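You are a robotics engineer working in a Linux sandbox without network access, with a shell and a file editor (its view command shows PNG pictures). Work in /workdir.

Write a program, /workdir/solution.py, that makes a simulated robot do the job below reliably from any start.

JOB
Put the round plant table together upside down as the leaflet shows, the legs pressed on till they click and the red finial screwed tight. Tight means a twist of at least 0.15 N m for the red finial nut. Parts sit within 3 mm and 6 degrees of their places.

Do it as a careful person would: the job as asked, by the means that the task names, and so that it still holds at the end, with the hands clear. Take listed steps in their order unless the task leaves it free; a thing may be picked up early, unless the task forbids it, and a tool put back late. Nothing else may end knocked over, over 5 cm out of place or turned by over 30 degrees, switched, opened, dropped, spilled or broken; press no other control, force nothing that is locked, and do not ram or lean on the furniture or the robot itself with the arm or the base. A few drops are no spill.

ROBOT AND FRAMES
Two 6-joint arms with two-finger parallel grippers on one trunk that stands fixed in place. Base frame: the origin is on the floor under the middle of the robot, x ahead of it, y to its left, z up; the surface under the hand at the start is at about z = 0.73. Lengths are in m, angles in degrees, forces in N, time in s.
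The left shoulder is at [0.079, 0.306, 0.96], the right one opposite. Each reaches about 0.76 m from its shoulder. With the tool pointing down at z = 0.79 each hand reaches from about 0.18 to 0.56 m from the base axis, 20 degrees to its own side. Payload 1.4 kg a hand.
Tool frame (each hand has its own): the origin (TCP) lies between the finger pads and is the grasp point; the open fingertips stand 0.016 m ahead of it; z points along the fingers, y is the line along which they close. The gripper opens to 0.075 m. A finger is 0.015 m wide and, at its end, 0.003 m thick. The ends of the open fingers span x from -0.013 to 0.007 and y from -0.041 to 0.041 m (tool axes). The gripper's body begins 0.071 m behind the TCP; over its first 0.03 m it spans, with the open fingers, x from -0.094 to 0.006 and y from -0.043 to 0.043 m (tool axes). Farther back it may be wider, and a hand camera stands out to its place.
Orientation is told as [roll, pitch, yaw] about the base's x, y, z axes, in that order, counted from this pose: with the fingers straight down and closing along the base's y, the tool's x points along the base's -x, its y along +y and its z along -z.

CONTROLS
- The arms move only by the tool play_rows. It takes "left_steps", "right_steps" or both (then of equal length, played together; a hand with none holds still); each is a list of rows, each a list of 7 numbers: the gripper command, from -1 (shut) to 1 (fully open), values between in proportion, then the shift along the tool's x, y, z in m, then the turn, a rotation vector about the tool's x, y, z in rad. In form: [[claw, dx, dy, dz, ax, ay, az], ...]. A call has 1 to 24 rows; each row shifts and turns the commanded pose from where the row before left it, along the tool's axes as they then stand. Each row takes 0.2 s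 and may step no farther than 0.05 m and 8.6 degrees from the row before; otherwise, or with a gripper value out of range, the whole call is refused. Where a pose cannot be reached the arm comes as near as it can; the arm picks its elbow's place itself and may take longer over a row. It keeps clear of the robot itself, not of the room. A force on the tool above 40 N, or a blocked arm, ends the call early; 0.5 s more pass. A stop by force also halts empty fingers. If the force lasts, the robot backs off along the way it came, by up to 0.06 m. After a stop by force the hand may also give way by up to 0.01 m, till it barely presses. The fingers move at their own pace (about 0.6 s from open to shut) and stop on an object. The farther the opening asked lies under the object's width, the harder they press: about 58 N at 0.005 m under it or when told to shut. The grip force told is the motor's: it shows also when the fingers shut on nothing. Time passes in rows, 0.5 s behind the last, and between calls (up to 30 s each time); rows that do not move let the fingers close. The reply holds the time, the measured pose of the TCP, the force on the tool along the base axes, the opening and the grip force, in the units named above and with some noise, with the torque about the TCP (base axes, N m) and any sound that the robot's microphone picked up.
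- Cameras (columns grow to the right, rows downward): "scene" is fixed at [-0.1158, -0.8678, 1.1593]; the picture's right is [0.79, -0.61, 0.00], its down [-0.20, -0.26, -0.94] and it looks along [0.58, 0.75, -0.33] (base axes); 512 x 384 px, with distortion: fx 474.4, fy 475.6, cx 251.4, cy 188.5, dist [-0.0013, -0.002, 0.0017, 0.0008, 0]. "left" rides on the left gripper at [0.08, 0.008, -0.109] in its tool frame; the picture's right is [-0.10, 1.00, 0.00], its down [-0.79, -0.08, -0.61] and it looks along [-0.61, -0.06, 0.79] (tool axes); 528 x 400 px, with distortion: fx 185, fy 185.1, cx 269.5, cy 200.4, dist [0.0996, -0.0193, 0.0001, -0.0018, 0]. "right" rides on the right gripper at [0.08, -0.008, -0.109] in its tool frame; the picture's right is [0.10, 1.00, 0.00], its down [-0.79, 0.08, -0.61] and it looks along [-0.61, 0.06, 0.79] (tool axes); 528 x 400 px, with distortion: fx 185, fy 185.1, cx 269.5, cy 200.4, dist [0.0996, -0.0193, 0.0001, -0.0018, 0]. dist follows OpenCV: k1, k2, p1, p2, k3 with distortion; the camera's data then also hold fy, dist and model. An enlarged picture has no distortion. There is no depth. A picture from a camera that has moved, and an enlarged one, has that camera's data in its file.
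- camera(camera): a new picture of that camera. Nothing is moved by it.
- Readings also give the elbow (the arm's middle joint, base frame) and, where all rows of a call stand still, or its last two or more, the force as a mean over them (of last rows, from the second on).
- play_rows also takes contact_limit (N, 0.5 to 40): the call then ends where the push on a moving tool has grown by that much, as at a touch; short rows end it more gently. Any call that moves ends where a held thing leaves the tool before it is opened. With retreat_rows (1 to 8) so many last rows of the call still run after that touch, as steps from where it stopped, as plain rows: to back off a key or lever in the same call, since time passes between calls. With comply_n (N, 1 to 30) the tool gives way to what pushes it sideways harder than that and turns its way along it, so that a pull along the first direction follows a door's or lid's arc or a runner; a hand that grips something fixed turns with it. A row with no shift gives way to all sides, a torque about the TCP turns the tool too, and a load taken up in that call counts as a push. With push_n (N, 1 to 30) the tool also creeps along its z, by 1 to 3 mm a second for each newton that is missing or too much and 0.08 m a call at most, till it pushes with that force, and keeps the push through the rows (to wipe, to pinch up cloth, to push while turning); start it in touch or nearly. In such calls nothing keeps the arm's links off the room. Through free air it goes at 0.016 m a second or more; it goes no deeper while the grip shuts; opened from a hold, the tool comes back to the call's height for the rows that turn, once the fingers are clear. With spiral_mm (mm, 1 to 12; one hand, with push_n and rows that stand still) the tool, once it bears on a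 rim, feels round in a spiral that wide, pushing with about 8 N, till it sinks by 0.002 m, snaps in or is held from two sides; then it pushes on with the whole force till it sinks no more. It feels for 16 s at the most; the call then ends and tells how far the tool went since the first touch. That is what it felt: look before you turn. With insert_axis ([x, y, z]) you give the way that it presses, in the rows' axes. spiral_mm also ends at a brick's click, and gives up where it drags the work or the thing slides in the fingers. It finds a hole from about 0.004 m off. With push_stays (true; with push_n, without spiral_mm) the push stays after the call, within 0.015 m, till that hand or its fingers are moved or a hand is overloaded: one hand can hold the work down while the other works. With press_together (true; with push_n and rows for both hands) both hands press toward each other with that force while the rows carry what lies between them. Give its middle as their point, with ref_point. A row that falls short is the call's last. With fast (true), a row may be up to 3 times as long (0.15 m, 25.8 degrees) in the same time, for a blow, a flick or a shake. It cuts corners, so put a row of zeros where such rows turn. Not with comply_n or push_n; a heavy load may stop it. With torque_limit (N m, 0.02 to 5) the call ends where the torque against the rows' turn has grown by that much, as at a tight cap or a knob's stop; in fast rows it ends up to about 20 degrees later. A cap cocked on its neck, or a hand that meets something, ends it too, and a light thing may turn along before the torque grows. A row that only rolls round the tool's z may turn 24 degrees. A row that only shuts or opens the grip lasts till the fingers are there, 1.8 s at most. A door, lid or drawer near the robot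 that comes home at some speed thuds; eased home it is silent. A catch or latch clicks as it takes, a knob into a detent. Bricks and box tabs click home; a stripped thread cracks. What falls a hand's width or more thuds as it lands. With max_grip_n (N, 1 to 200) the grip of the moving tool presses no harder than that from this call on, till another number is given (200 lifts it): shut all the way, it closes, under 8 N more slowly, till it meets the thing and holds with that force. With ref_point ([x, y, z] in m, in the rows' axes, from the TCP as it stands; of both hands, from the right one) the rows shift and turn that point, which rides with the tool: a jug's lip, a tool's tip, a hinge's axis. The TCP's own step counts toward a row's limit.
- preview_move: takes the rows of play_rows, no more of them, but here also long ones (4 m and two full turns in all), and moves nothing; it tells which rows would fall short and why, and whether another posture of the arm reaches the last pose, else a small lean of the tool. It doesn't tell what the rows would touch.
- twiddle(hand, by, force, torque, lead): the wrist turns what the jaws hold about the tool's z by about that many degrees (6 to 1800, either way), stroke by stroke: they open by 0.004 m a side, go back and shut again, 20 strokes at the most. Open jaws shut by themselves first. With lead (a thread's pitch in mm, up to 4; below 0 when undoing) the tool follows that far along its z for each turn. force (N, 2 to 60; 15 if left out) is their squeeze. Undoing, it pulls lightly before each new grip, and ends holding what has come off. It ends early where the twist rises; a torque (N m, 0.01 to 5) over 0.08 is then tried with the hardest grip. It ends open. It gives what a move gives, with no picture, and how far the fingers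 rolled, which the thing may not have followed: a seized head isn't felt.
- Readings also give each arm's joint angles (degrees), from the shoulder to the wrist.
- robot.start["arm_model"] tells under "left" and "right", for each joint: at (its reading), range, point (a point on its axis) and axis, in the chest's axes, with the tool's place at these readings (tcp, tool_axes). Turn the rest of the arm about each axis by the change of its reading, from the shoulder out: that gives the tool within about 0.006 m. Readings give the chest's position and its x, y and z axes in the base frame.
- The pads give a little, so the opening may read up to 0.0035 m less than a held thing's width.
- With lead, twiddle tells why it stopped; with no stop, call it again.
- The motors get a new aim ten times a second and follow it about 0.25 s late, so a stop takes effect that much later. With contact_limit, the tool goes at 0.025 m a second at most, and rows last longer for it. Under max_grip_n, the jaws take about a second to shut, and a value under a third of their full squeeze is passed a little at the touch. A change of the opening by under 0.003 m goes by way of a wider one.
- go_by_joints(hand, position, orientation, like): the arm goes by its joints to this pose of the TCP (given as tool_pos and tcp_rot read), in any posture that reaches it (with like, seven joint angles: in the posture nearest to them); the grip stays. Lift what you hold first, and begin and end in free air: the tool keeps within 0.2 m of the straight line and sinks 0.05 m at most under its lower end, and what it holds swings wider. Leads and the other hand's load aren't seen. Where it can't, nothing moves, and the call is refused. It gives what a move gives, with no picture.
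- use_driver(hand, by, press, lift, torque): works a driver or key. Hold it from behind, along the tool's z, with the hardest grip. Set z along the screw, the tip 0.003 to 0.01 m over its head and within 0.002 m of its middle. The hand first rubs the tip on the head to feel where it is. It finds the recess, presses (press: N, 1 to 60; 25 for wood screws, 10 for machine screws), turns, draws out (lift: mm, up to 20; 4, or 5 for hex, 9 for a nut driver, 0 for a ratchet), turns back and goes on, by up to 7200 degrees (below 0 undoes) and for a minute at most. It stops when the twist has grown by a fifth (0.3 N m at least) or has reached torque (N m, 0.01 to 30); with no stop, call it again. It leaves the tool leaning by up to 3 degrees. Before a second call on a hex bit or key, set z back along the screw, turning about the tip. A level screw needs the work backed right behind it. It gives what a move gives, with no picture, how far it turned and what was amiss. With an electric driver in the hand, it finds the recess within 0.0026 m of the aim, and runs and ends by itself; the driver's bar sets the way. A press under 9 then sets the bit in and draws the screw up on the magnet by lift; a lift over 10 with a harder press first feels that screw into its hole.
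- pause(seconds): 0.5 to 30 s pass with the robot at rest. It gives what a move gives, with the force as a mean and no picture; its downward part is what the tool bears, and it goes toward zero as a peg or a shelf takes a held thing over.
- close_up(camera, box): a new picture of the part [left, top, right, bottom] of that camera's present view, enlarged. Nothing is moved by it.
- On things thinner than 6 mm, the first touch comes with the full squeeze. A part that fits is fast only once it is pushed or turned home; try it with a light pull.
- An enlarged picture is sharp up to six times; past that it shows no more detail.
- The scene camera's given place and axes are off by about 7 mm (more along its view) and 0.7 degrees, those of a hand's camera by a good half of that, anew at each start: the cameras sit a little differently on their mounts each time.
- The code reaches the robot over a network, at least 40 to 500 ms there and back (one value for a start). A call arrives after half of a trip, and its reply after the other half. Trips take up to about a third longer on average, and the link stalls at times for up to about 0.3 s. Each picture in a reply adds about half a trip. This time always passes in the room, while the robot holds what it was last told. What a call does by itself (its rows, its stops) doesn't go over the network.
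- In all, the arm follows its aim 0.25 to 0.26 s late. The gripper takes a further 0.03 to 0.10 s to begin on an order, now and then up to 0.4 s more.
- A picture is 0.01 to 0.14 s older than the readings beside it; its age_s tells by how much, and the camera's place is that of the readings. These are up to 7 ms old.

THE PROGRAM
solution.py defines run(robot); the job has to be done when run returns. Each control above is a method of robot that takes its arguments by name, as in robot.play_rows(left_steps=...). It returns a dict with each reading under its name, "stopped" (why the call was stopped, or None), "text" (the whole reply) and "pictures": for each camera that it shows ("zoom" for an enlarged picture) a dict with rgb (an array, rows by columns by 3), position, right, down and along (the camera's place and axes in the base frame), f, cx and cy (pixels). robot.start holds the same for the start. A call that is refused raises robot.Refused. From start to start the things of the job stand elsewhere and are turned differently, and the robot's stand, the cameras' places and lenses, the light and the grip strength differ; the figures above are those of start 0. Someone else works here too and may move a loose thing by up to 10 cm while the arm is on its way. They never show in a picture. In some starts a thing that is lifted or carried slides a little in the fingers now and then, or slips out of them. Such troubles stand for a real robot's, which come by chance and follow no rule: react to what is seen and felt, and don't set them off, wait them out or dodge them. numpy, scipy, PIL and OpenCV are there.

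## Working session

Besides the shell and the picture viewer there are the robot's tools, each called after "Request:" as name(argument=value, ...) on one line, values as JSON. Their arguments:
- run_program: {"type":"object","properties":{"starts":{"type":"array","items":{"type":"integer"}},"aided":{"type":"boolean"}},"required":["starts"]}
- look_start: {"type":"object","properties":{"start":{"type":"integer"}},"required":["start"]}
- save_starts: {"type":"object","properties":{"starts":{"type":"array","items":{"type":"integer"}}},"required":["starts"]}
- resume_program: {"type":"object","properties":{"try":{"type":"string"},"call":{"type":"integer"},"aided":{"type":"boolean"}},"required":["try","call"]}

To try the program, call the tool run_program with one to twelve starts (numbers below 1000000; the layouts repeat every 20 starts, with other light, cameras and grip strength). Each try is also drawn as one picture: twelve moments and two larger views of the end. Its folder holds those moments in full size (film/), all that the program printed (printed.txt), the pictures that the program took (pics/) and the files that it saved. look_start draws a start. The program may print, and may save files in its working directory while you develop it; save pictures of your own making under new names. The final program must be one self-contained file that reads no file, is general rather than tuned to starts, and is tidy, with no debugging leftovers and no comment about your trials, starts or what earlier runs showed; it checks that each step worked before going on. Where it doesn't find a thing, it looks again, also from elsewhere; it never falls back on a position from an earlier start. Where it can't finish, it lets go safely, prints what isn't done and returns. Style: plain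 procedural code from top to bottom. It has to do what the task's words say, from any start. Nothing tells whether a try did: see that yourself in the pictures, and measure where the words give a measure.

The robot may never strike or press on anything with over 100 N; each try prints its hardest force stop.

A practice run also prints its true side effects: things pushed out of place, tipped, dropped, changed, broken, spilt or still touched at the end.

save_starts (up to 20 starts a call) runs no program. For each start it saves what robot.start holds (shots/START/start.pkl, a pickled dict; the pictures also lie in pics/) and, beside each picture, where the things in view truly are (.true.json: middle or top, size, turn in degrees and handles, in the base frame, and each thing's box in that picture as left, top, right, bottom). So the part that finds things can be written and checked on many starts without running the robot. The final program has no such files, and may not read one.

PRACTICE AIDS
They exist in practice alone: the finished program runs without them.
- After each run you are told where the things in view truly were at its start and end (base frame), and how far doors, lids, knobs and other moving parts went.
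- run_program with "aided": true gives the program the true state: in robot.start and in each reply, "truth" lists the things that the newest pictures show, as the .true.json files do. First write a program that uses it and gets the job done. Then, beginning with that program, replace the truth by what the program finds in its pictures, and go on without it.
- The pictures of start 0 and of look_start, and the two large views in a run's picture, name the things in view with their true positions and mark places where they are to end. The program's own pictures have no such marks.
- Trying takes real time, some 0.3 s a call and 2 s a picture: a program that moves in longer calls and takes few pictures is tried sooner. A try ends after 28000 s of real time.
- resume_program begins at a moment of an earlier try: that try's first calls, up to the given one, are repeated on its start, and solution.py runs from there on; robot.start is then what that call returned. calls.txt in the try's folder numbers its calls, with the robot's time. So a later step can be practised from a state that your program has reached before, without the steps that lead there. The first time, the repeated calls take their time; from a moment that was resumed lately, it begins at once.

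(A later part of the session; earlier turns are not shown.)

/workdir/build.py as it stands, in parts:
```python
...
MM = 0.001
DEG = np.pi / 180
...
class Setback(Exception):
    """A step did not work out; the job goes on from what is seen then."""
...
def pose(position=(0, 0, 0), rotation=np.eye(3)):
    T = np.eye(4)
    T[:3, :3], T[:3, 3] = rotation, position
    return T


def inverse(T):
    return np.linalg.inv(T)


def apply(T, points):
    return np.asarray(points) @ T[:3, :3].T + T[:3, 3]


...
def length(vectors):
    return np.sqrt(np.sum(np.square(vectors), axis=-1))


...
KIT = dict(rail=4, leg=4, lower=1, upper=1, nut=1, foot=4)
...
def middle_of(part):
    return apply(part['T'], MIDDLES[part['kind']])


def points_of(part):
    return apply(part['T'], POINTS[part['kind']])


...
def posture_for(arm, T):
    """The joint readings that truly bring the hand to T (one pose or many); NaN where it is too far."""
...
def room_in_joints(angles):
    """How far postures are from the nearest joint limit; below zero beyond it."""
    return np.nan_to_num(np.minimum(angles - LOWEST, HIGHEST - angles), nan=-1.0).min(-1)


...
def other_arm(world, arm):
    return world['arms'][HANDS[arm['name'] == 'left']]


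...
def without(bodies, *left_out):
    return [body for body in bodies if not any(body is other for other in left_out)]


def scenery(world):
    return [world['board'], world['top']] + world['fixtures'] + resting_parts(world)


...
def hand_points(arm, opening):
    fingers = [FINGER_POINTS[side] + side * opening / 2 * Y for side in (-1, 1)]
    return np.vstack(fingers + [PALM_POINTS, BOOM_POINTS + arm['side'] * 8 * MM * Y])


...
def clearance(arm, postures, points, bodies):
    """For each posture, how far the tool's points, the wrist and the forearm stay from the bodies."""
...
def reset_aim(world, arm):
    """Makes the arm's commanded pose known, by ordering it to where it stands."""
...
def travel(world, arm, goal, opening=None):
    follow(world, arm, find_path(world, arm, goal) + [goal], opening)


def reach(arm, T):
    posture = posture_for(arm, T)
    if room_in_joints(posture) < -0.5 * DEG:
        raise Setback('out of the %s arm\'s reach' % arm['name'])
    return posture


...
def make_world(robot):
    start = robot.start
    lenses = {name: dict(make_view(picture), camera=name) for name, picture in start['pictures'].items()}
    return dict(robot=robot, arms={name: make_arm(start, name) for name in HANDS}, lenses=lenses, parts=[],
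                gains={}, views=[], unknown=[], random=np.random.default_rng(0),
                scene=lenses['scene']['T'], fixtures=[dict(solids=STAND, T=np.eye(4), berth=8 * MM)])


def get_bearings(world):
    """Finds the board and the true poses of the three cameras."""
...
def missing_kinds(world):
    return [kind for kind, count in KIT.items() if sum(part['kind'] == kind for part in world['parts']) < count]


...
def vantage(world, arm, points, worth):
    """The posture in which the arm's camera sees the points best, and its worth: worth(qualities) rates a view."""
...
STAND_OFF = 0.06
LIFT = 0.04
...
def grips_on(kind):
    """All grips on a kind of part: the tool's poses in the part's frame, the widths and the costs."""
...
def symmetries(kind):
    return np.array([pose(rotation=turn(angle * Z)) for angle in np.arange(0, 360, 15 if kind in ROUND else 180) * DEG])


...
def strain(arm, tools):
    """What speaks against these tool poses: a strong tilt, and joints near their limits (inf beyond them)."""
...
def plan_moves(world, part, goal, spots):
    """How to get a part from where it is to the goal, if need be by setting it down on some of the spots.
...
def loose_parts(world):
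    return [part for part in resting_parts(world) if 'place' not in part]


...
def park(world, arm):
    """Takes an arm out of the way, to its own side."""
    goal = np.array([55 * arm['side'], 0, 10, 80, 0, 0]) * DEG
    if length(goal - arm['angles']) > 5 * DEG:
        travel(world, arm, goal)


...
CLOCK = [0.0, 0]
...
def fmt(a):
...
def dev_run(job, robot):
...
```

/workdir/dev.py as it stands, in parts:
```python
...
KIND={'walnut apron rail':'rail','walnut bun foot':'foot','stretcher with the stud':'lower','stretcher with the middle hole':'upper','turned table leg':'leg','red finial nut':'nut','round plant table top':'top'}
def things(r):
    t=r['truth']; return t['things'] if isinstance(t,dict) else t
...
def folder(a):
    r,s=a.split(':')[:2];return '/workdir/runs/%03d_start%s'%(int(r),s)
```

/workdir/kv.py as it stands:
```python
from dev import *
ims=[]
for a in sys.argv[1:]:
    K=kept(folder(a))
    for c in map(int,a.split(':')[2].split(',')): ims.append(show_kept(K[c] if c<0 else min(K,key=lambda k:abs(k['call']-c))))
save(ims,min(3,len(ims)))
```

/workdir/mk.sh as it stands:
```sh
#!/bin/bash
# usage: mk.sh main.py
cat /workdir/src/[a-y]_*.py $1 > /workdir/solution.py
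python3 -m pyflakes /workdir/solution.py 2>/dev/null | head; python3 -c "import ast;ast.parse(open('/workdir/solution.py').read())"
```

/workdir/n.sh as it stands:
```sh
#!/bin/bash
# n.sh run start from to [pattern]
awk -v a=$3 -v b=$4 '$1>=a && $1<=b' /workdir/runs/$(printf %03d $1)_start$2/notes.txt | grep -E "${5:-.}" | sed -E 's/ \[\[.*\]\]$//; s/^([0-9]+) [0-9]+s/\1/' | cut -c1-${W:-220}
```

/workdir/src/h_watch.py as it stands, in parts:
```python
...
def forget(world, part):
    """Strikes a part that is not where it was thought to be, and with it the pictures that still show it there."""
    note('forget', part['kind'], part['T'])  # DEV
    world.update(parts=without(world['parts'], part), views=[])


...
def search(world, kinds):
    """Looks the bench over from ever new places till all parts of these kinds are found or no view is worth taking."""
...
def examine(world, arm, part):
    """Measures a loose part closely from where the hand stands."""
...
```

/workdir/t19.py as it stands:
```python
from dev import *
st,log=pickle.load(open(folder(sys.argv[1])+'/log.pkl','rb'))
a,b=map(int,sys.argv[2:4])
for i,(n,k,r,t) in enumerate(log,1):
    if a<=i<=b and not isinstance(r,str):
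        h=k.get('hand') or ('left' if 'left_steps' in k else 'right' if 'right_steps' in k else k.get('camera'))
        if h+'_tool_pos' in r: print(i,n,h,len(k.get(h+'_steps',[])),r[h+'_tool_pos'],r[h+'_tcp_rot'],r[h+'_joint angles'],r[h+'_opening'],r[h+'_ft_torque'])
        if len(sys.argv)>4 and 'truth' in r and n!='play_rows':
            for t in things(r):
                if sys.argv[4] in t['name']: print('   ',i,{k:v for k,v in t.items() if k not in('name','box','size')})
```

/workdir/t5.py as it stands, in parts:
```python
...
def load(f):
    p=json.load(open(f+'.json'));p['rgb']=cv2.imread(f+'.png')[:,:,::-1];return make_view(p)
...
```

```bash
cd /workdir; cat > t24.py <<'E'
from dev import *
# where things truly were, whenever that changed
st,log=pickle.load(open(folder(sys.argv[1])+'/log.pkl','rb'))
seen=[]
for i,r in enumerate([st]+[l[2] for l in log]):
    if isinstance(r,str) or 'truth' not in r: continue
    if len(sys.argv)>3 and not int(sys.argv[3])<=i<=int(sys.argv[4]): continue
    if i and log[i-1][0] not in('camera','close_up'): continue
    for t in things(r):
        if KIND.get(t['name'])==sys.argv[2] and all(length(np.array(t['centre'])-c)>0.003 for c in seen):
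            seen.append(np.array(t['centre']));print(i,fmt(seen[-1]),t.get('yaw'),t.get('tilt',''),end=' | ')
print()
E
python3 t24.py 17:27 foot; ./n.sh 17 27 0 600 "find foot|forget|=====|search" | cut -c1-120
```

```text
0 (216.0 482.0 740.0) 172.0 0 | 0 (573.0 531.0 740.0) 18.0 0 | 0 (223.0 388.0 740.0) 37.0 0 | 0 (572.0 364.0 740.0) 18.0 0 | 429 (227.0 389.0 781.0) 37.0 1 | 431 (465.0 418.0 955.0) 97.0 0 | 433 (466.0 418.0 932.0) 97.0 0 | 441 (464.0 419.0 912.0) 97.0 1 | 455 (217.0 483.0 780.0) 173.0 0 | 457 (463.0 298.0 956.0) 80.0 0 | 459 (464.0 298.0 931.0) 80.0 0 | 467 (464.0 300.0 912.0) 80.0 0 | 482 (572.0 365.0 779.0) 19.0 0 | 484 (340.0 417.0 951.0) 18.0 1 | 486 (344.0 420.0 929.0) 18.0 0 | 491 (344.0 420.0 912.0) 18.0 0 | 
4 find foot <212.8 487.8 730.1 yaw 0.0 tilt 1.0> True 0.922 19.4 0.516 0 1 0
4 find foot <219.8 393.8 730.1 yaw -0.0 tilt 1.2> True 0.881 20.3 0.562 0 1 0
4 find foot <569.6 371.0 729.3 yaw 0.0 tilt 1.8> True 0.922 27.7 0.212 0 0.976 0
4 find foot <672.2 32.0 728.4 yaw 0.7 tilt 8.5> True 0.766 13 0.306 0.158 1 0
4 search [rail] left 26.6
6 search [rail] left 22.3
8 search [rail] left 12.6
10 search [rail] right 11.9
12 ===== rail <218.8 214.3 734.9 yaw 19.7 tilt 6.5>
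61 ===== rail <454.7 204.1 738.2 yaw 165.1 tilt 3.0>
85 ===== rail <440.8 -37.2 737.6 yaw 127.4 tilt 12.6>
110 ===== rail <684.0 5.2 730.3 yaw 125.7 tilt 1.4>
115 ===== rail <683.8 4.3 729.9 yaw 126.4 tilt 0.4>
170 ===== leg <487.6 535.3 739.9 yaw -0.0 tilt 0.1>
195 ===== leg <488.6 597.5 740.4 yaw -0.0 tilt 0.3>
218 ===== leg <489.6 659.2 739.2 yaw -0.0 tilt 0.7>
240 ===== leg <487.7 722.6 740.7 yaw -0.0 tilt 0.7>
264 ===== lower <367.1 100.9 746.3 yaw 90.2 tilt 0.6>
286 ===== upper <301.9 101.1 746.7 yaw 90.1 tilt 0.6>
311 ===== nut <274.0 626.5 739.7 yaw -0.1 tilt 4.0>
335 ===== tighten
420 ===== foot <219.8 393.8 730.1 yaw -0.0 tilt 1.2>
445 ===== foot <212.8 487.8 730.1 yaw 0.0 tilt 1.0>
471 ===== foot <569.6 371.0 729.3 yaw 0.0 tilt 1.8>
495 ===== foot <672.2 32.0 728.4 yaw 0.7 tilt 8.5>
495 ===== foot <672.2 32.0 728.4 yaw 0.7 tilt 8.5>
495 ===== foot <672.2 32.0 728.4 yaw 0.7 tilt 8.5>
495 ===== foot <672.2 32.0 728.4 yaw 0.7 tilt 8.5>
495 ===== foot <672.2 32.0 728.4 yaw 0.7 tilt 8.5>
495 ===== foot <672.2 32.0 728.4 yaw 0.7 tilt 8.5>
495 ===== foot <672.2 32.0 728.4 yaw 0.7 tilt 8.5>
```

```bash
cd /workdir; python3 t24.py 17:32 foot; ./n.sh 17 32 0 700 "find foot|forget|===== foot|search|SETB" | cut -c1-120 | uniq | head -24; echo; python3 t24.py 17:21 upper;python3 t24.py 17:21 lower;  ./n.sh 17 21 200 700 "find|forget|=====|search|SETB|examine|closed|plan" | cut -c1-200 | head -30
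```

```text
0 (420.0 227.0 749.0) 143.0 0 | 0 (430.0 324.0 743.0) -70.0 20 | 0 (489.0 244.0 749.0) -140.0 0 | 0 (673.0 178.0 740.0) -165.0 0 | 466 (421.0 226.0 785.0) 143.0 0 | 468 (563.0 -157.0 951.0) 144.0 0 | 472 (564.0 -153.0 926.0) 144.0 0 | 481 (565.0 -151.0 912.0) 144.0 0 | 495 (434.0 324.0 783.0) -73.0 13 | 497 (561.0 -30.0 952.0) 136.0 1 | 499 (560.0 -31.0 926.0) 136.0 1 | 509 (564.0 -31.0 915.0) 136.0 2 | 512 (567.0 -37.0 930.0) 137.0 8 | 524 (564.0 -31.0 912.0) 135.0 0 | 533 (493.0 243.0 791.0) -140.0 0 | 535 (464.0 53.0 782.0) -99.0 1 | 546 (464.0 52.0 749.0) -99.0 0 | 557 (464.0 52.0 786.0) -99.0 0 | 559 (443.0 -151.0 950.0) -124.0 1 | 561 (444.0 -154.0 929.0) -124.0 1 | 566 (445.0 -153.0 912.0) -124.0 0 | 
4 find foot <419.8 228.4 738.3 yaw 0.0 tilt 1.9> True 0.899 26.1 0.295 0.0645 1 0
4 find foot <429.5 323.3 732.3 yaw 0.0 tilt 11.5> True 0.921 15.7 0.214 0 1 0
4 find foot <489.5 248.0 737.4 yaw 0.0 tilt 1.9> True 0.921 19.3 0.0364 0 1 0
4 find foot <674.5 181.1 729.4 yaw 0.0 tilt 4.5> True 0.922 15.7 0.118 0 0.976 0
456 ===== foot <419.8 228.4 738.3 yaw 0.0 tilt 1.9>
485 ===== foot <429.5 323.3 732.3 yaw 0.0 tilt 11.5>
524 ===== foot <489.5 248.0 737.4 yaw 0.0 tilt 1.9>
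570 ===== foot <674.5 181.1 729.4 yaw 0.0 tilt 4.5>
570 SETBACK no grip leads the foot to its place
570 ===== foot <674.5 181.1 729.4 yaw 0.0 tilt 4.5>
570 SETBACK no grip leads the foot to its place
570 ===== foot <674.5 181.1 729.4 yaw 0.0 tilt 4.5>
570 SETBACK no grip leads the foot to its place
570 ===== foot <674.5 181.1 729.4 yaw 0.0 tilt 4.5>
570 SETBACK no grip leads the foot to its place
570 ===== foot <674.5 181.1 729.4 yaw 0.0 tilt 4.5>
570 SETBACK no grip leads the foot to its place
570 ===== foot <674.5 181.1 729.4 yaw 0.0 tilt 4.5>
570 SETBACK no grip leads the foot to its place
570 ===== foot <674.5 181.1 729.4 yaw 0.0 tilt 4.5>
570 SETBACK no grip leads the foot to its place

0 (574.0 -276.0 736.0) 94.0 0 | 254 (567.0 -273.0 736.0) 90.0 0 | 
0 (397.0 -401.0 752.0) -89.0 20 | 132 (394.0 -401.0 748.0) -90.0 0 | 208 (403.0 -346.0 748.0) -90.0 0 | 222 (404.0 -346.0 788.0) -91.0 0 | 224 (405.0 -87.0 938.0) -135.0 1 | 226 (404.0 -89.0 928.0) -135.0 1 | 231 (405.0 -91.0 900.0) -135.0 0 | 
205 ===== lower <392.6 -401.2 742.8 yaw 90.7 tilt 19.1>
205 plan lower 2.34 9
209 examine lower <392.6 -401.2 742.8 yaw 90.7 tilt 19.1> -> <400.9 -390.8 745.6 yaw 90.8 tilt 16.1> False 0.382 56.9 0.407 0.0204 0.915 -2 [0.103]
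209 forget lower <392.6 -401.2 742.8 yaw 90.7 tilt 19.1>
209 SETBACK the lower is not where it was
212 find lower <402.0 -345.4 738.5 yaw 89.4 tilt 1.0> True 0.901 176 0.837 0 1 1.62
212 ===== lower <402.0 -345.4 738.5 yaw 89.4 tilt 1.0>
212 plan lower 2 2
216 examine lower <402.0 -345.4 738.5 yaw 89.4 tilt 1.0> -> <401.6 -345.8 738.8 yaw 89.4 tilt 0.3> True 0.9 210 0.912 0 1 3 [1.63]
220 closed 23 55.3 [-1.5 -0.0 -0.7|-0.00 0.25 -0.08]
222 plan lower 1 1
235 ===== upper <568.1 -282.7 733.6 yaw 92.6 tilt 0.6>
235 plan upper 3 191
238 examine upper <568.1 -282.7 733.6 yaw 92.6 tilt 0.6> -> <573.3 -275.3 733.1 yaw 94.2 tilt 4.3> True 0.9 150 0.972 0 0.796 3 [1.57]
238 plan upper 3.11 197
241 examine upper <573.3 -275.3 733.1 yaw 94.2 tilt 4.3> -> <574.1 -276.1 730.4 yaw 94.1 tilt 1.3> True 0.839 166 0.951 0 0.984 4 [1.67]
248 closed 0 42.6 [0.8 2.9 6.2|1.06 -1.78 0.27]
251 SETBACK the fingers missed the upper
251 ===== upper <574.1 -276.1 730.4 yaw 94.1 tilt 1.3>
251 plan upper 2.41 13
255 examine upper <574.1 -276.1 730.4 yaw 94.1 tilt 1.3> -> <565.3 -272.7 728.2 yaw 89.6 tilt 4.0> True 0.907 194 0.949 0 1 4 [1.28]
255 SETBACK no grip leads the upper to its place
255 ===== upper <565.3 -272.7 728.2 yaw 89.6 tilt 4.0>
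255 SETBACK no grip leads the upper to its place
255 ===== upper <565.3 -272.7 728.2 yaw 89.6 tilt 4.0>
255 SETBACK no grip leads the upper to its place
255 ===== upper <565.3 -272.7 728.2 yaw 89.6 tilt 4.0>
255 SETBACK no grip leads the upper to its place
255 ===== upper <565.3 -272.7 728.2 yaw 89.6 tilt 4.0>
255 SETBACK no grip leads the upper to its place
```

```bash
cd /workdir; export OMP_NUM_THREADS=1; cat > t25.py <<'E'
from dev import *
# why no grip: RUN:START call kind
w=pickle.load(open(folder(sys.argv[1])+'/world_%s.pkl'%sys.argv[2],'rb'))
p=[p for p in loose_parts(w) if p['kind']==sys.argv[3]][0];kind=p['kind']
print(fmt(p['T']),fmt(w['board']['T']),[fmt(f['T']) for f in w['fixtures']])
grips,widths,prices=grips_on(kind)
for arm in w['arms'].values():
    tools=(p['T']@(symmetries(kind)@grips[:,None])).reshape(-1,4,4)
    s=strain(arm,tools);ok=np.isfinite(s);print(arm['name'],arm['base'],ok.sum())
    if not ok.any(): continue
    tools=tools[ok];tilt=np.arccos(-tools[:,2,2])/DEG;print('tilts',tilt.min(),tilt.max())
    pts=hand_points(arm,widths[0]+0.012)
    for back,up in ((0,0),(0,LIFT),(STAND_OFF,0)):
        P=posture_for(arm,pose(up*Z)@tools@pose(-back*Z));r=room_in_joints(P)>0.5*DEG
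        print(back,up,'reach',r.sum(),[(b.get('kind'),int((clearance(arm,P[r],pts,[b])>MM).sum())) for b in scenery(w)[:4]+[p]],(clearance(arm,P[r],pts,without(scenery(w),p))>MM).sum())
E
python3 t25.py 17:32 570 foot
```

```text
<674.5 181.1 729.4 yaw 0.0 tilt 4.5> <505.4 -88.8 730.0 yaw 0.2 tilt 0.0> ['<0.0 0.0 0.0 yaw 0.0 tilt 0.0>', '<730.6 -17.3 733.3 yaw 2.2 tilt 0.2>']
left [0.06 0.3  0.96] 168
tilts 37.695466633627895 78.15228004696081
0 0 reach 168 [('board', 0), ('top', 3), (None, 3), (None, 3), ('foot', 3)] 0
0 0.04 reach 168 [('board', 108), ('top', 123), (None, 123), (None, 123), ('foot', 123)] 108
0.06 0 reach 168 [('board', 92), ('top', 102), (None, 102), (None, 102), ('foot', 102)] 92
right [ 0.06 -0.3   0.96] 0
```

View /workdir/runs/017_start32/film.png

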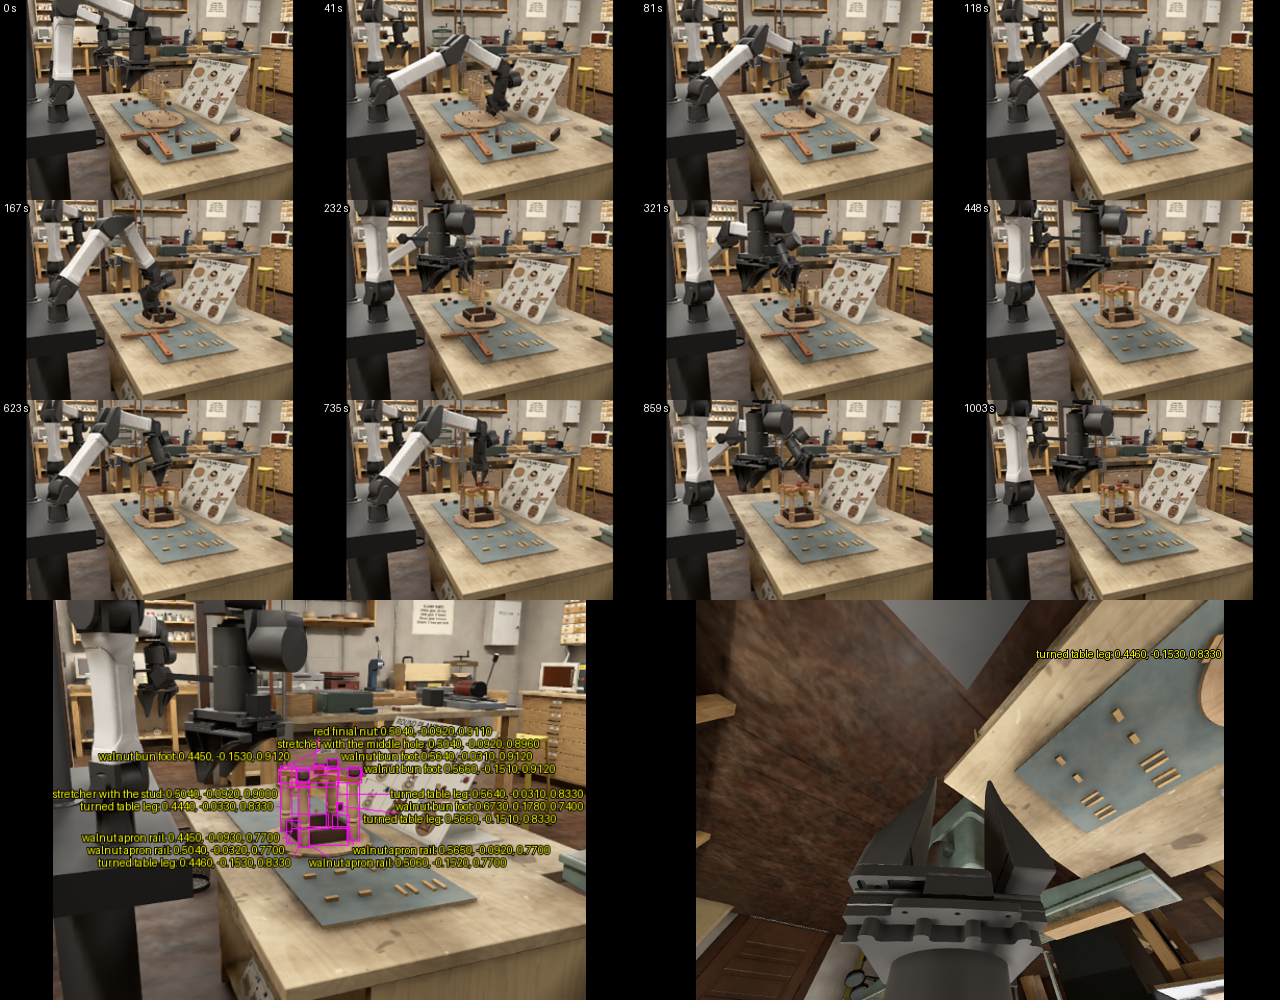

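```bash
cd /workdir; export OMP_NUM_THREADS=1; W=170 ./n.sh 17 22 348 385 "=====|plan|examine|closed|grip|press|final|TEXT|SETB" | head -30; python3 t19.py 17:22 348 385 nut | grep centre | cut -c1-120; grep -E "plan upper" runs/017_start21/notes.txt | head -3
```

```text
348 SETBACK out of the right arm's reach
348 ===== nut <567.3 56.9 734.0 yaw -0.0 tilt 24.8>
348 plan nut 1.01 1
352 grip [1.9 -0.2 -2.6|-0.30 1.43 0.00] [[0.647 0.772] [0.655 0.725] [0.65 0.744] [0.65 0.716] [0.695 0.769] [0.694 0.757]] 29.1 23.9
357 press -5 (-0.0 -0.0 -1.0) [(-0.1 0.3 -0.2)] (-0.6 -0.1 4.3)
360 final nut play (-8.8 -3.6 -0.7)
363 grip [2.2 -0.6 -0.3|-0.96 -0.80 0.02] [[0.68 0.856] [0.675 0.804] [0.673 0.819] [0.676 0.809] [0.718 0.883] [0.666 0.826]] 25.1 23.9
370 press -5 (-0.0 -0.0 -1.0) [(4.3 0.1 -0.8)] (1.4 1.8 4.8)
373 final nut play (-9.1 -5.0 -0.5)
376 grip [-1.1 0.2 -1.0|-1.30 2.39 0.04] [[0.664 0.802] [0.662 0.811] [0.632 0.795] [0.677 0.839] [0.667 0.828] [0.654 0.83]] 29.1 23.9
382 press -5 (-0.0 -0.0 -1.0) [(0.7 1.5 0.4)] (1.0 1.0 6.9)
385 final nut play (-5.9 0.9 0.3)
    350 {'centre': [0.344, -0.091, 0.77], 'yaw': 90.0, 'tilt': 0, 'foot_top_z': [0.755, 0.785]}
    350 {'centre': [0.297, 0.374, 0.74], 'yaw': 74.0, 'tilt': 0, 'foot_top_z': [0.73, 0.75]}
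    350 {'centre': [0.405, -0.03, 0.77], 'yaw': -179.0, 'tilt': 0, 'foot_top_z': [0.755, 0.785]}
    350 {'centre': [0.572, 0.289, 0.74], 'yaw': 46.0, 'tilt': 0, 'foot_top_z': [0.73, 0.75]}
    350 {'centre': [0.464, -0.09, 0.77], 'yaw': -90.0, 'tilt': 0, 'foot_top_z': [0.755, 0.785]}
    350 {'centre': [0.213, -0.106, 0.74], 'yaw': 38.0, 'tilt': 0, 'foot_top_z': [0.73, 0.75]}
    350 {'centre': [0.405, -0.15, 0.77], 'yaw': -180.0, 'tilt': 0, 'foot_top_z': [0.755, 0.785]}
    350 {'centre': [0.569, 0.109, 0.743], 'yaw': -67.0, 'tilt': 21, 'foot_top_z': [0.727, 0.759]}
    350 {'centre': [0.404, -0.093, 0.963], 'yaw': -33.0, 'tilt': 74, 'foot_top_z': [0.948, 0.977]}
    352 {'centre': [0.344, -0.091, 0.77], 'yaw': 90.0, 'tilt': 0, 'foot_top_z': [0.755, 0.785]}
    352 {'centre': [0.297, 0.374, 0.74], 'yaw': 74.0, 'tilt': 0, 'foot_top_z': [0.73, 0.75]}
    352 {'centre': [0.405, -0.03, 0.77], 'yaw': -179.0, 'tilt': 0, 'foot_top_z': [0.755, 0.785]}
    352 {'centre': [0.572, 0.289, 0.74], 'yaw': 46.0, 'tilt': 0, 'foot_top_z': [0.73, 0.75]}
    352 {'centre': [0.464, -0.09, 0.77], 'yaw': -90.0, 'tilt': 0, 'foot_top_z': [0.755, 0.785]}
    352 {'centre': [0.213, -0.106, 0.74], 'yaw': 38.0, 'tilt': 0, 'foot_top_z': [0.73, 0.75]}
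    352 {'centre': [0.405, -0.15, 0.77], 'yaw': -180.0, 'tilt': 0, 'foot_top_z': [0.755, 0.785]}
    352 {'centre': [0.569, 0.109, 0.743], 'yaw': -67.0, 'tilt': 21, 'foot_top_z': [0.727, 0.759]}
    352 {'centre': [0.408, -0.09, 0.933], 'yaw': -33.0, 'tilt': 74, 'foot_top_z': [0.918, 0.948]}
    363 {'centre': [0.344, -0.091, 0.77], 'yaw': 90.0, 'tilt': 0, 'foot_top_z': [0.755, 0.785]}
    363 {'centre': [0.297, 0.374, 0.74], 'yaw': 74.0, 'tilt': 0, 'foot_top_z': [0.73, 0.75]}
    363 {'centre': [0.405, -0.03, 0.77], 'yaw': -179.0, 'tilt': 0, 'foot_top_z': [0.755, 0.785]}
    363 {'centre': [0.572, 0.289, 0.74], 'yaw': 46.0, 'tilt': 0, 'foot_top_z': [0.73, 0.75]}
    363 {'centre': [0.464, -0.09, 0.77], 'yaw': -90.0, 'tilt': 0, 'foot_top_z': [0.755, 0.785]}
    363 {'centre': [0.213, -0.106, 0.74], 'yaw': 38.0, 'tilt': 0, 'foot_top_z': [0.73, 0.75]}
    363 {'centre': [0.405, -0.15, 0.77], 'yaw': -180.0, 'tilt': 0, 'foot_top_z': [0.755, 0.785]}
    363 {'centre': [0.569, 0.109, 0.743], 'yaw': -67.0, 'tilt': 21, 'foot_top_z': [0.727, 0.759]}
    363 {'centre': [0.406, -0.09, 0.93], 'yaw': -34.0, 'tilt': 73, 'foot_top_z': [0.915, 0.945]}
    376 {'centre': [0.344, -0.091, 0.77], 'yaw': 90.0, 'tilt': 0, 'foot_top_z': [0.755, 0.785]}
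    376 {'centre': [0.297, 0.374, 0.74], 'yaw': 74.0, 'tilt': 0, 'foot_top_z': [0.73, 0.75]}
    376 {'centre': [0.405, -0.03, 0.77], 'yaw': -179.0, 'tilt': 0, 'foot_top_z': [0.755, 0.785]}
    376 {'centre': [0.572, 0.289, 0.74], 'yaw': 46.0, 'tilt': 0, 'foot_top_z': [0.73, 0.75]}
    376 {'centre': [0.464, -0.09, 0.77], 'yaw': -90.0, 'tilt': 0, 'foot_top_z': [0.755, 0.785]}
    376 {'centre': [0.213, -0.106, 0.74], 'yaw': 38.0, 'tilt': 0, 'foot_top_z': [0.73, 0.75]}
    376 {'centre': [0.405, -0.15, 0.77], 'yaw': -180.0, 'tilt': 0, 'foot_top_z': [0.755, 0.785]}
    376 {'centre': [0.569, 0.109, 0.743], 'yaw': -67.0, 'tilt': 21, 'foot_top_z': [0.727, 0.758]}
    376 {'centre': [0.404, -0.09, 0.93], 'yaw': -37.0, 'tilt': 74, 'foot_top_z': [0.915, 0.946]}
235 337s plan upper 3 191 [[right 0 [0 0] 1.5] [right 0 [0 0] 1.5]]
238 344s plan upper 3.11 197 [[right 10 [0 -18] 1.91] [right 7 [0 0] 1.2]]
251 363s plan upper 2.41 13 [[right 1 [0 0] 1.36] [right 0 [0 0] 1.05]]
```

```bash
cd /workdir; export OMP_NUM_THREADS=1; sed -i "s/if sys.argv\[4\] in t\['name'\]/if sys.argv[4]==KIND.get(t['name'])/" t19.py; W=250 ./n.sh 17 22 311 348 "=====|plan|examine|closed|grip|press|final|TEXT|SETB" | head -30; python3 t19.py 17:22 311 349 nut | grep centre | cut -c1-80; python3 kv.py 17:22:316,322,327,338,352,363
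```

```text
311 ===== nut <564.9 57.3 732.6 yaw -0.2 tilt 7.6>
311 plan nut 2.52 3
316 examine nut <564.9 57.3 732.6 yaw -0.2 tilt 7.6> -> <565.9 56.0 733.7 yaw -0.9 tilt 17.8> True 0.817 29.4 0.833 0 0.909 0 [0.864 1.07 1.01 1.03 1.02 0.604 0.671 0.574 0.529 0.789 0.805 0.577 0.55 0.774 1.06 1.06 1.01]
316 plan nut 2.67 15
321 examine nut <565.9 56.0 733.7 yaw -0.1 tilt 17.8> -> <568.2 56.6 733.7 yaw 1.4 tilt 23.8> True 0.863 28.5 0.954 0 0.848 0 [1.01 1.17 1.13 1.05 1.08 0.909 1.02 0.87 0.815 0.773 0.719 0.638 0.632 0.842 1.11 1.08 1.08]
321 plan nut 2.5 14
324 examine nut <568.2 56.6 733.7 yaw 0.0 tilt 23.8> -> <567.3 56.9 734.0 yaw 0.8 tilt 24.8> True 0.895 28.6 0.935 0 0.848 0 [1.14 1.16 1.07 1.09 1.06 0.829 1.05 0.994 0.693 0.785 0.732 0.81 0.72 0.853 1.11 1.08 1.06]
327 closed 23.9 56.1 [0.0 1.0 1.1|0.23 -0.10 0.35]
329 grip [3.0 0.4 -1.3|2.22 -12.52 -0.03] [[0.712 0.632] [0.719 0.639] [0.711 0.631] [0.707 0.627] [0.7 0.62] [0.712 0.632]] 29.5 23.9
329 plan nut 1 1
336 grip [-6.5 -0.1 8.6|-5.23 -6.83 -0.58] [[0.568 0.717] [0.573 0.719] [0.588 0.747] [0.531 0.679] [0.652 0.805] [0.589 0.741]] 26.1 23.9
344 press -5 (-0.0 -0.0 -1.0) [(0.3 0.4 -2.3)] (4.2 2.0 4.7)
347 final nut play (-5.9 -3.4 -1.6)
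348 SETBACK out of the right arm's reach
348 ===== nut <567.3 56.9 734.0 yaw -0.0 tilt 24.8>
348 plan nut 1.01 1
    311 {'centre': [0.566, 0.054, 0.743], 'yaw': -175.0, 'tilt': 30, 'foot_top_z
    315 {'centre': [0.566, 0.054, 0.743], 'yaw': -175.0, 'tilt': 30, 'foot_top_z
    316 {'centre': [0.566, 0.054, 0.743], 'yaw': -175.0, 'tilt': 30, 'foot_top_z
    320 {'centre': [0.566, 0.054, 0.743], 'yaw': -175.0, 'tilt': 30, 'foot_top_z
    321 {'centre': [0.566, 0.054, 0.743], 'yaw': -175.0, 'tilt': 30, 'foot_top_z
    323 {'centre': [0.566, 0.054, 0.743], 'yaw': -175.0, 'tilt': 30, 'foot_top_z
    324 {'centre': [0.566, 0.054, 0.743], 'yaw': -175.0, 'tilt': 30, 'foot_top_z
    329 {'centre': [0.566, 0.055, 0.781], 'yaw': -175.0, 'tilt': 30, 'foot_top_z
    331 {'centre': [0.401, -0.092, 0.953], 'yaw': -155.0, 'tilt': 68, 'foot_top_
    336 {'centre': [0.404, -0.091, 0.923], 'yaw': -153.0, 'tilt': 68, 'foot_top_
```

View /workdir/v/m.png

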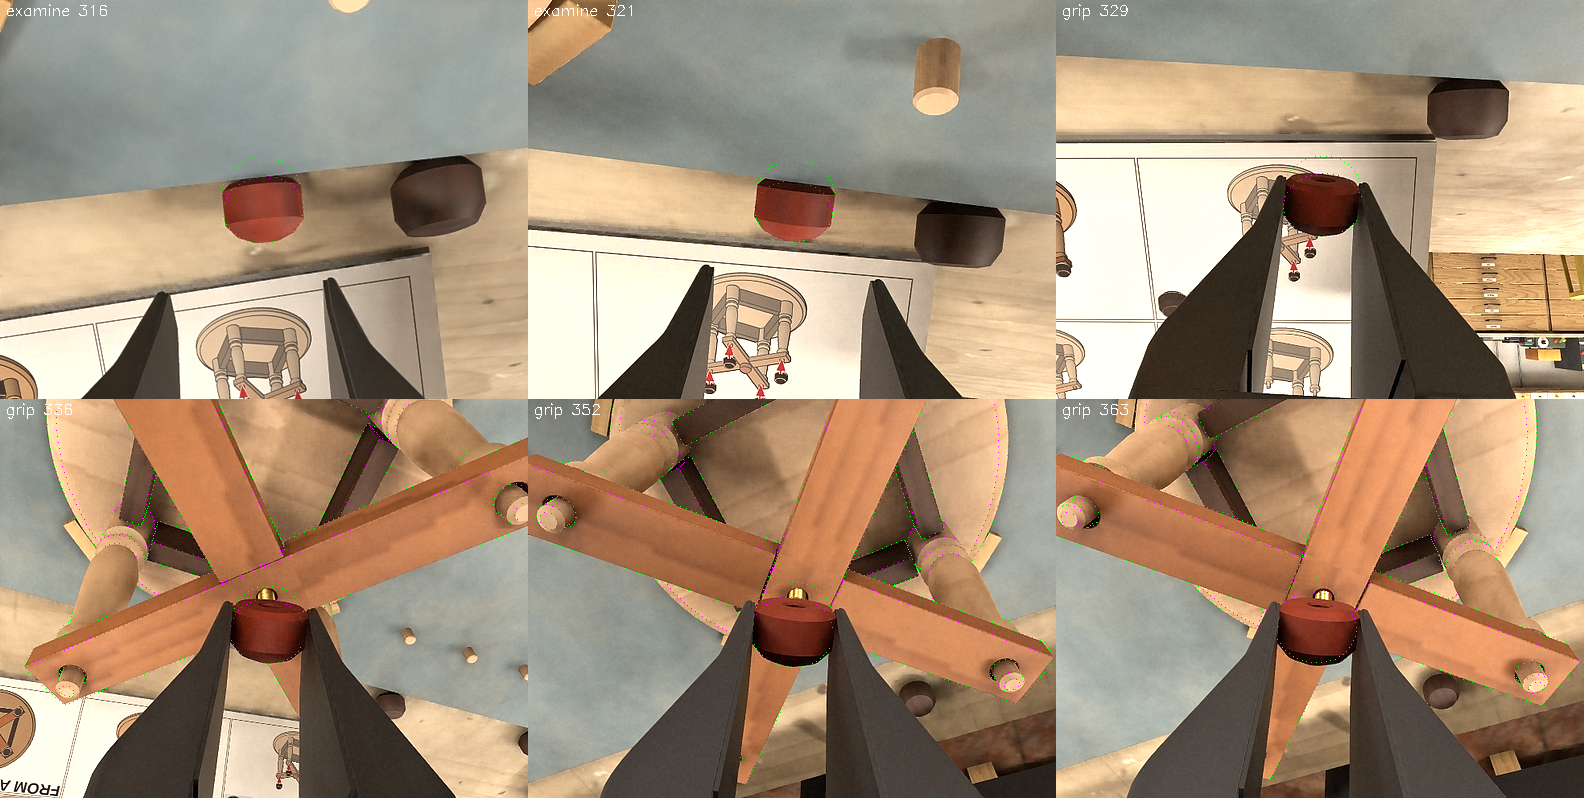

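```bash
cd /workdir; export OMP_NUM_THREADS=1; cp -r src src_017; cat >> src/h_watch.py <<'E'


def review(world, part):
    """Measures a loose part from wherever a hand's camera sees it best."""
    offers = [(*vantage(world, arm, points_of(part)[::8], lambda seen: seen.mean(-1)), arm) for arm in world['arms'].values()]
    worth, goal, arm = max(offers, key=lambda offer: offer[0])
    if not worth:
        forget(world, part)
        raise Setback('no camera gets to see the %s' % part['kind'])
    travel(world, arm, goal, 0.02)
    examine(world, arm, part)
E
cat > m12.py <<'E'


def job(robot):
    world = make_world(robot)
    get_bearings(world)
    for arm in world['arms'].values():
        reset_aim(world, arm)
    search(world, KIT)
    print('missing', missing_kinds(world), CLOCK)
    pickle.dump(dict(world, robot=None, lenses={k: dict(v, rgb=None) for k, v in world['lenses'].items()}, views=[{k: (np.uint8(x) if k == 'rgb' else x) for k, x in v.items() if k != 'maps'} for v in world['views']]), open('world.pkl', 'wb'))
    tr = robot.start['truth']; tr = tr['things'] if isinstance(tr, dict) else tr
    for part in list(loose_parts(world)):
        t = min(tr, key=lambda t: length(np.array(t['centre']) - middle_of(part)))
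        edge = abs(abs(apply(inverse(world['board']['T']), middle_of(part))[0]) - 0.165) < 0.02
        if part['kind'] != 'leg' and (t.get('tilt', 0) > 2 or edge or length(np.array(t['centre']) - middle_of(part)) > 0.015) and any(part is p for p in world['parts']):
            try:
                review(world, part)
                cost, steps = plan_moves(world, part, part['T'], [])
                if steps:
                    arm = steps[0]['arm']
                    park(world, other_arm(world, arm))
                    travel(world, arm, reach(arm, steps[0]['tool'] @ pose(-STAND_OFF * Z)), steps[0]['opening'])
                    examine(world, arm, part)
            except Setback as e:
                print(e)

def run(robot):
    dev_run(job, robot)
E
./mk.sh m12.py
```

```text
(no output)
```

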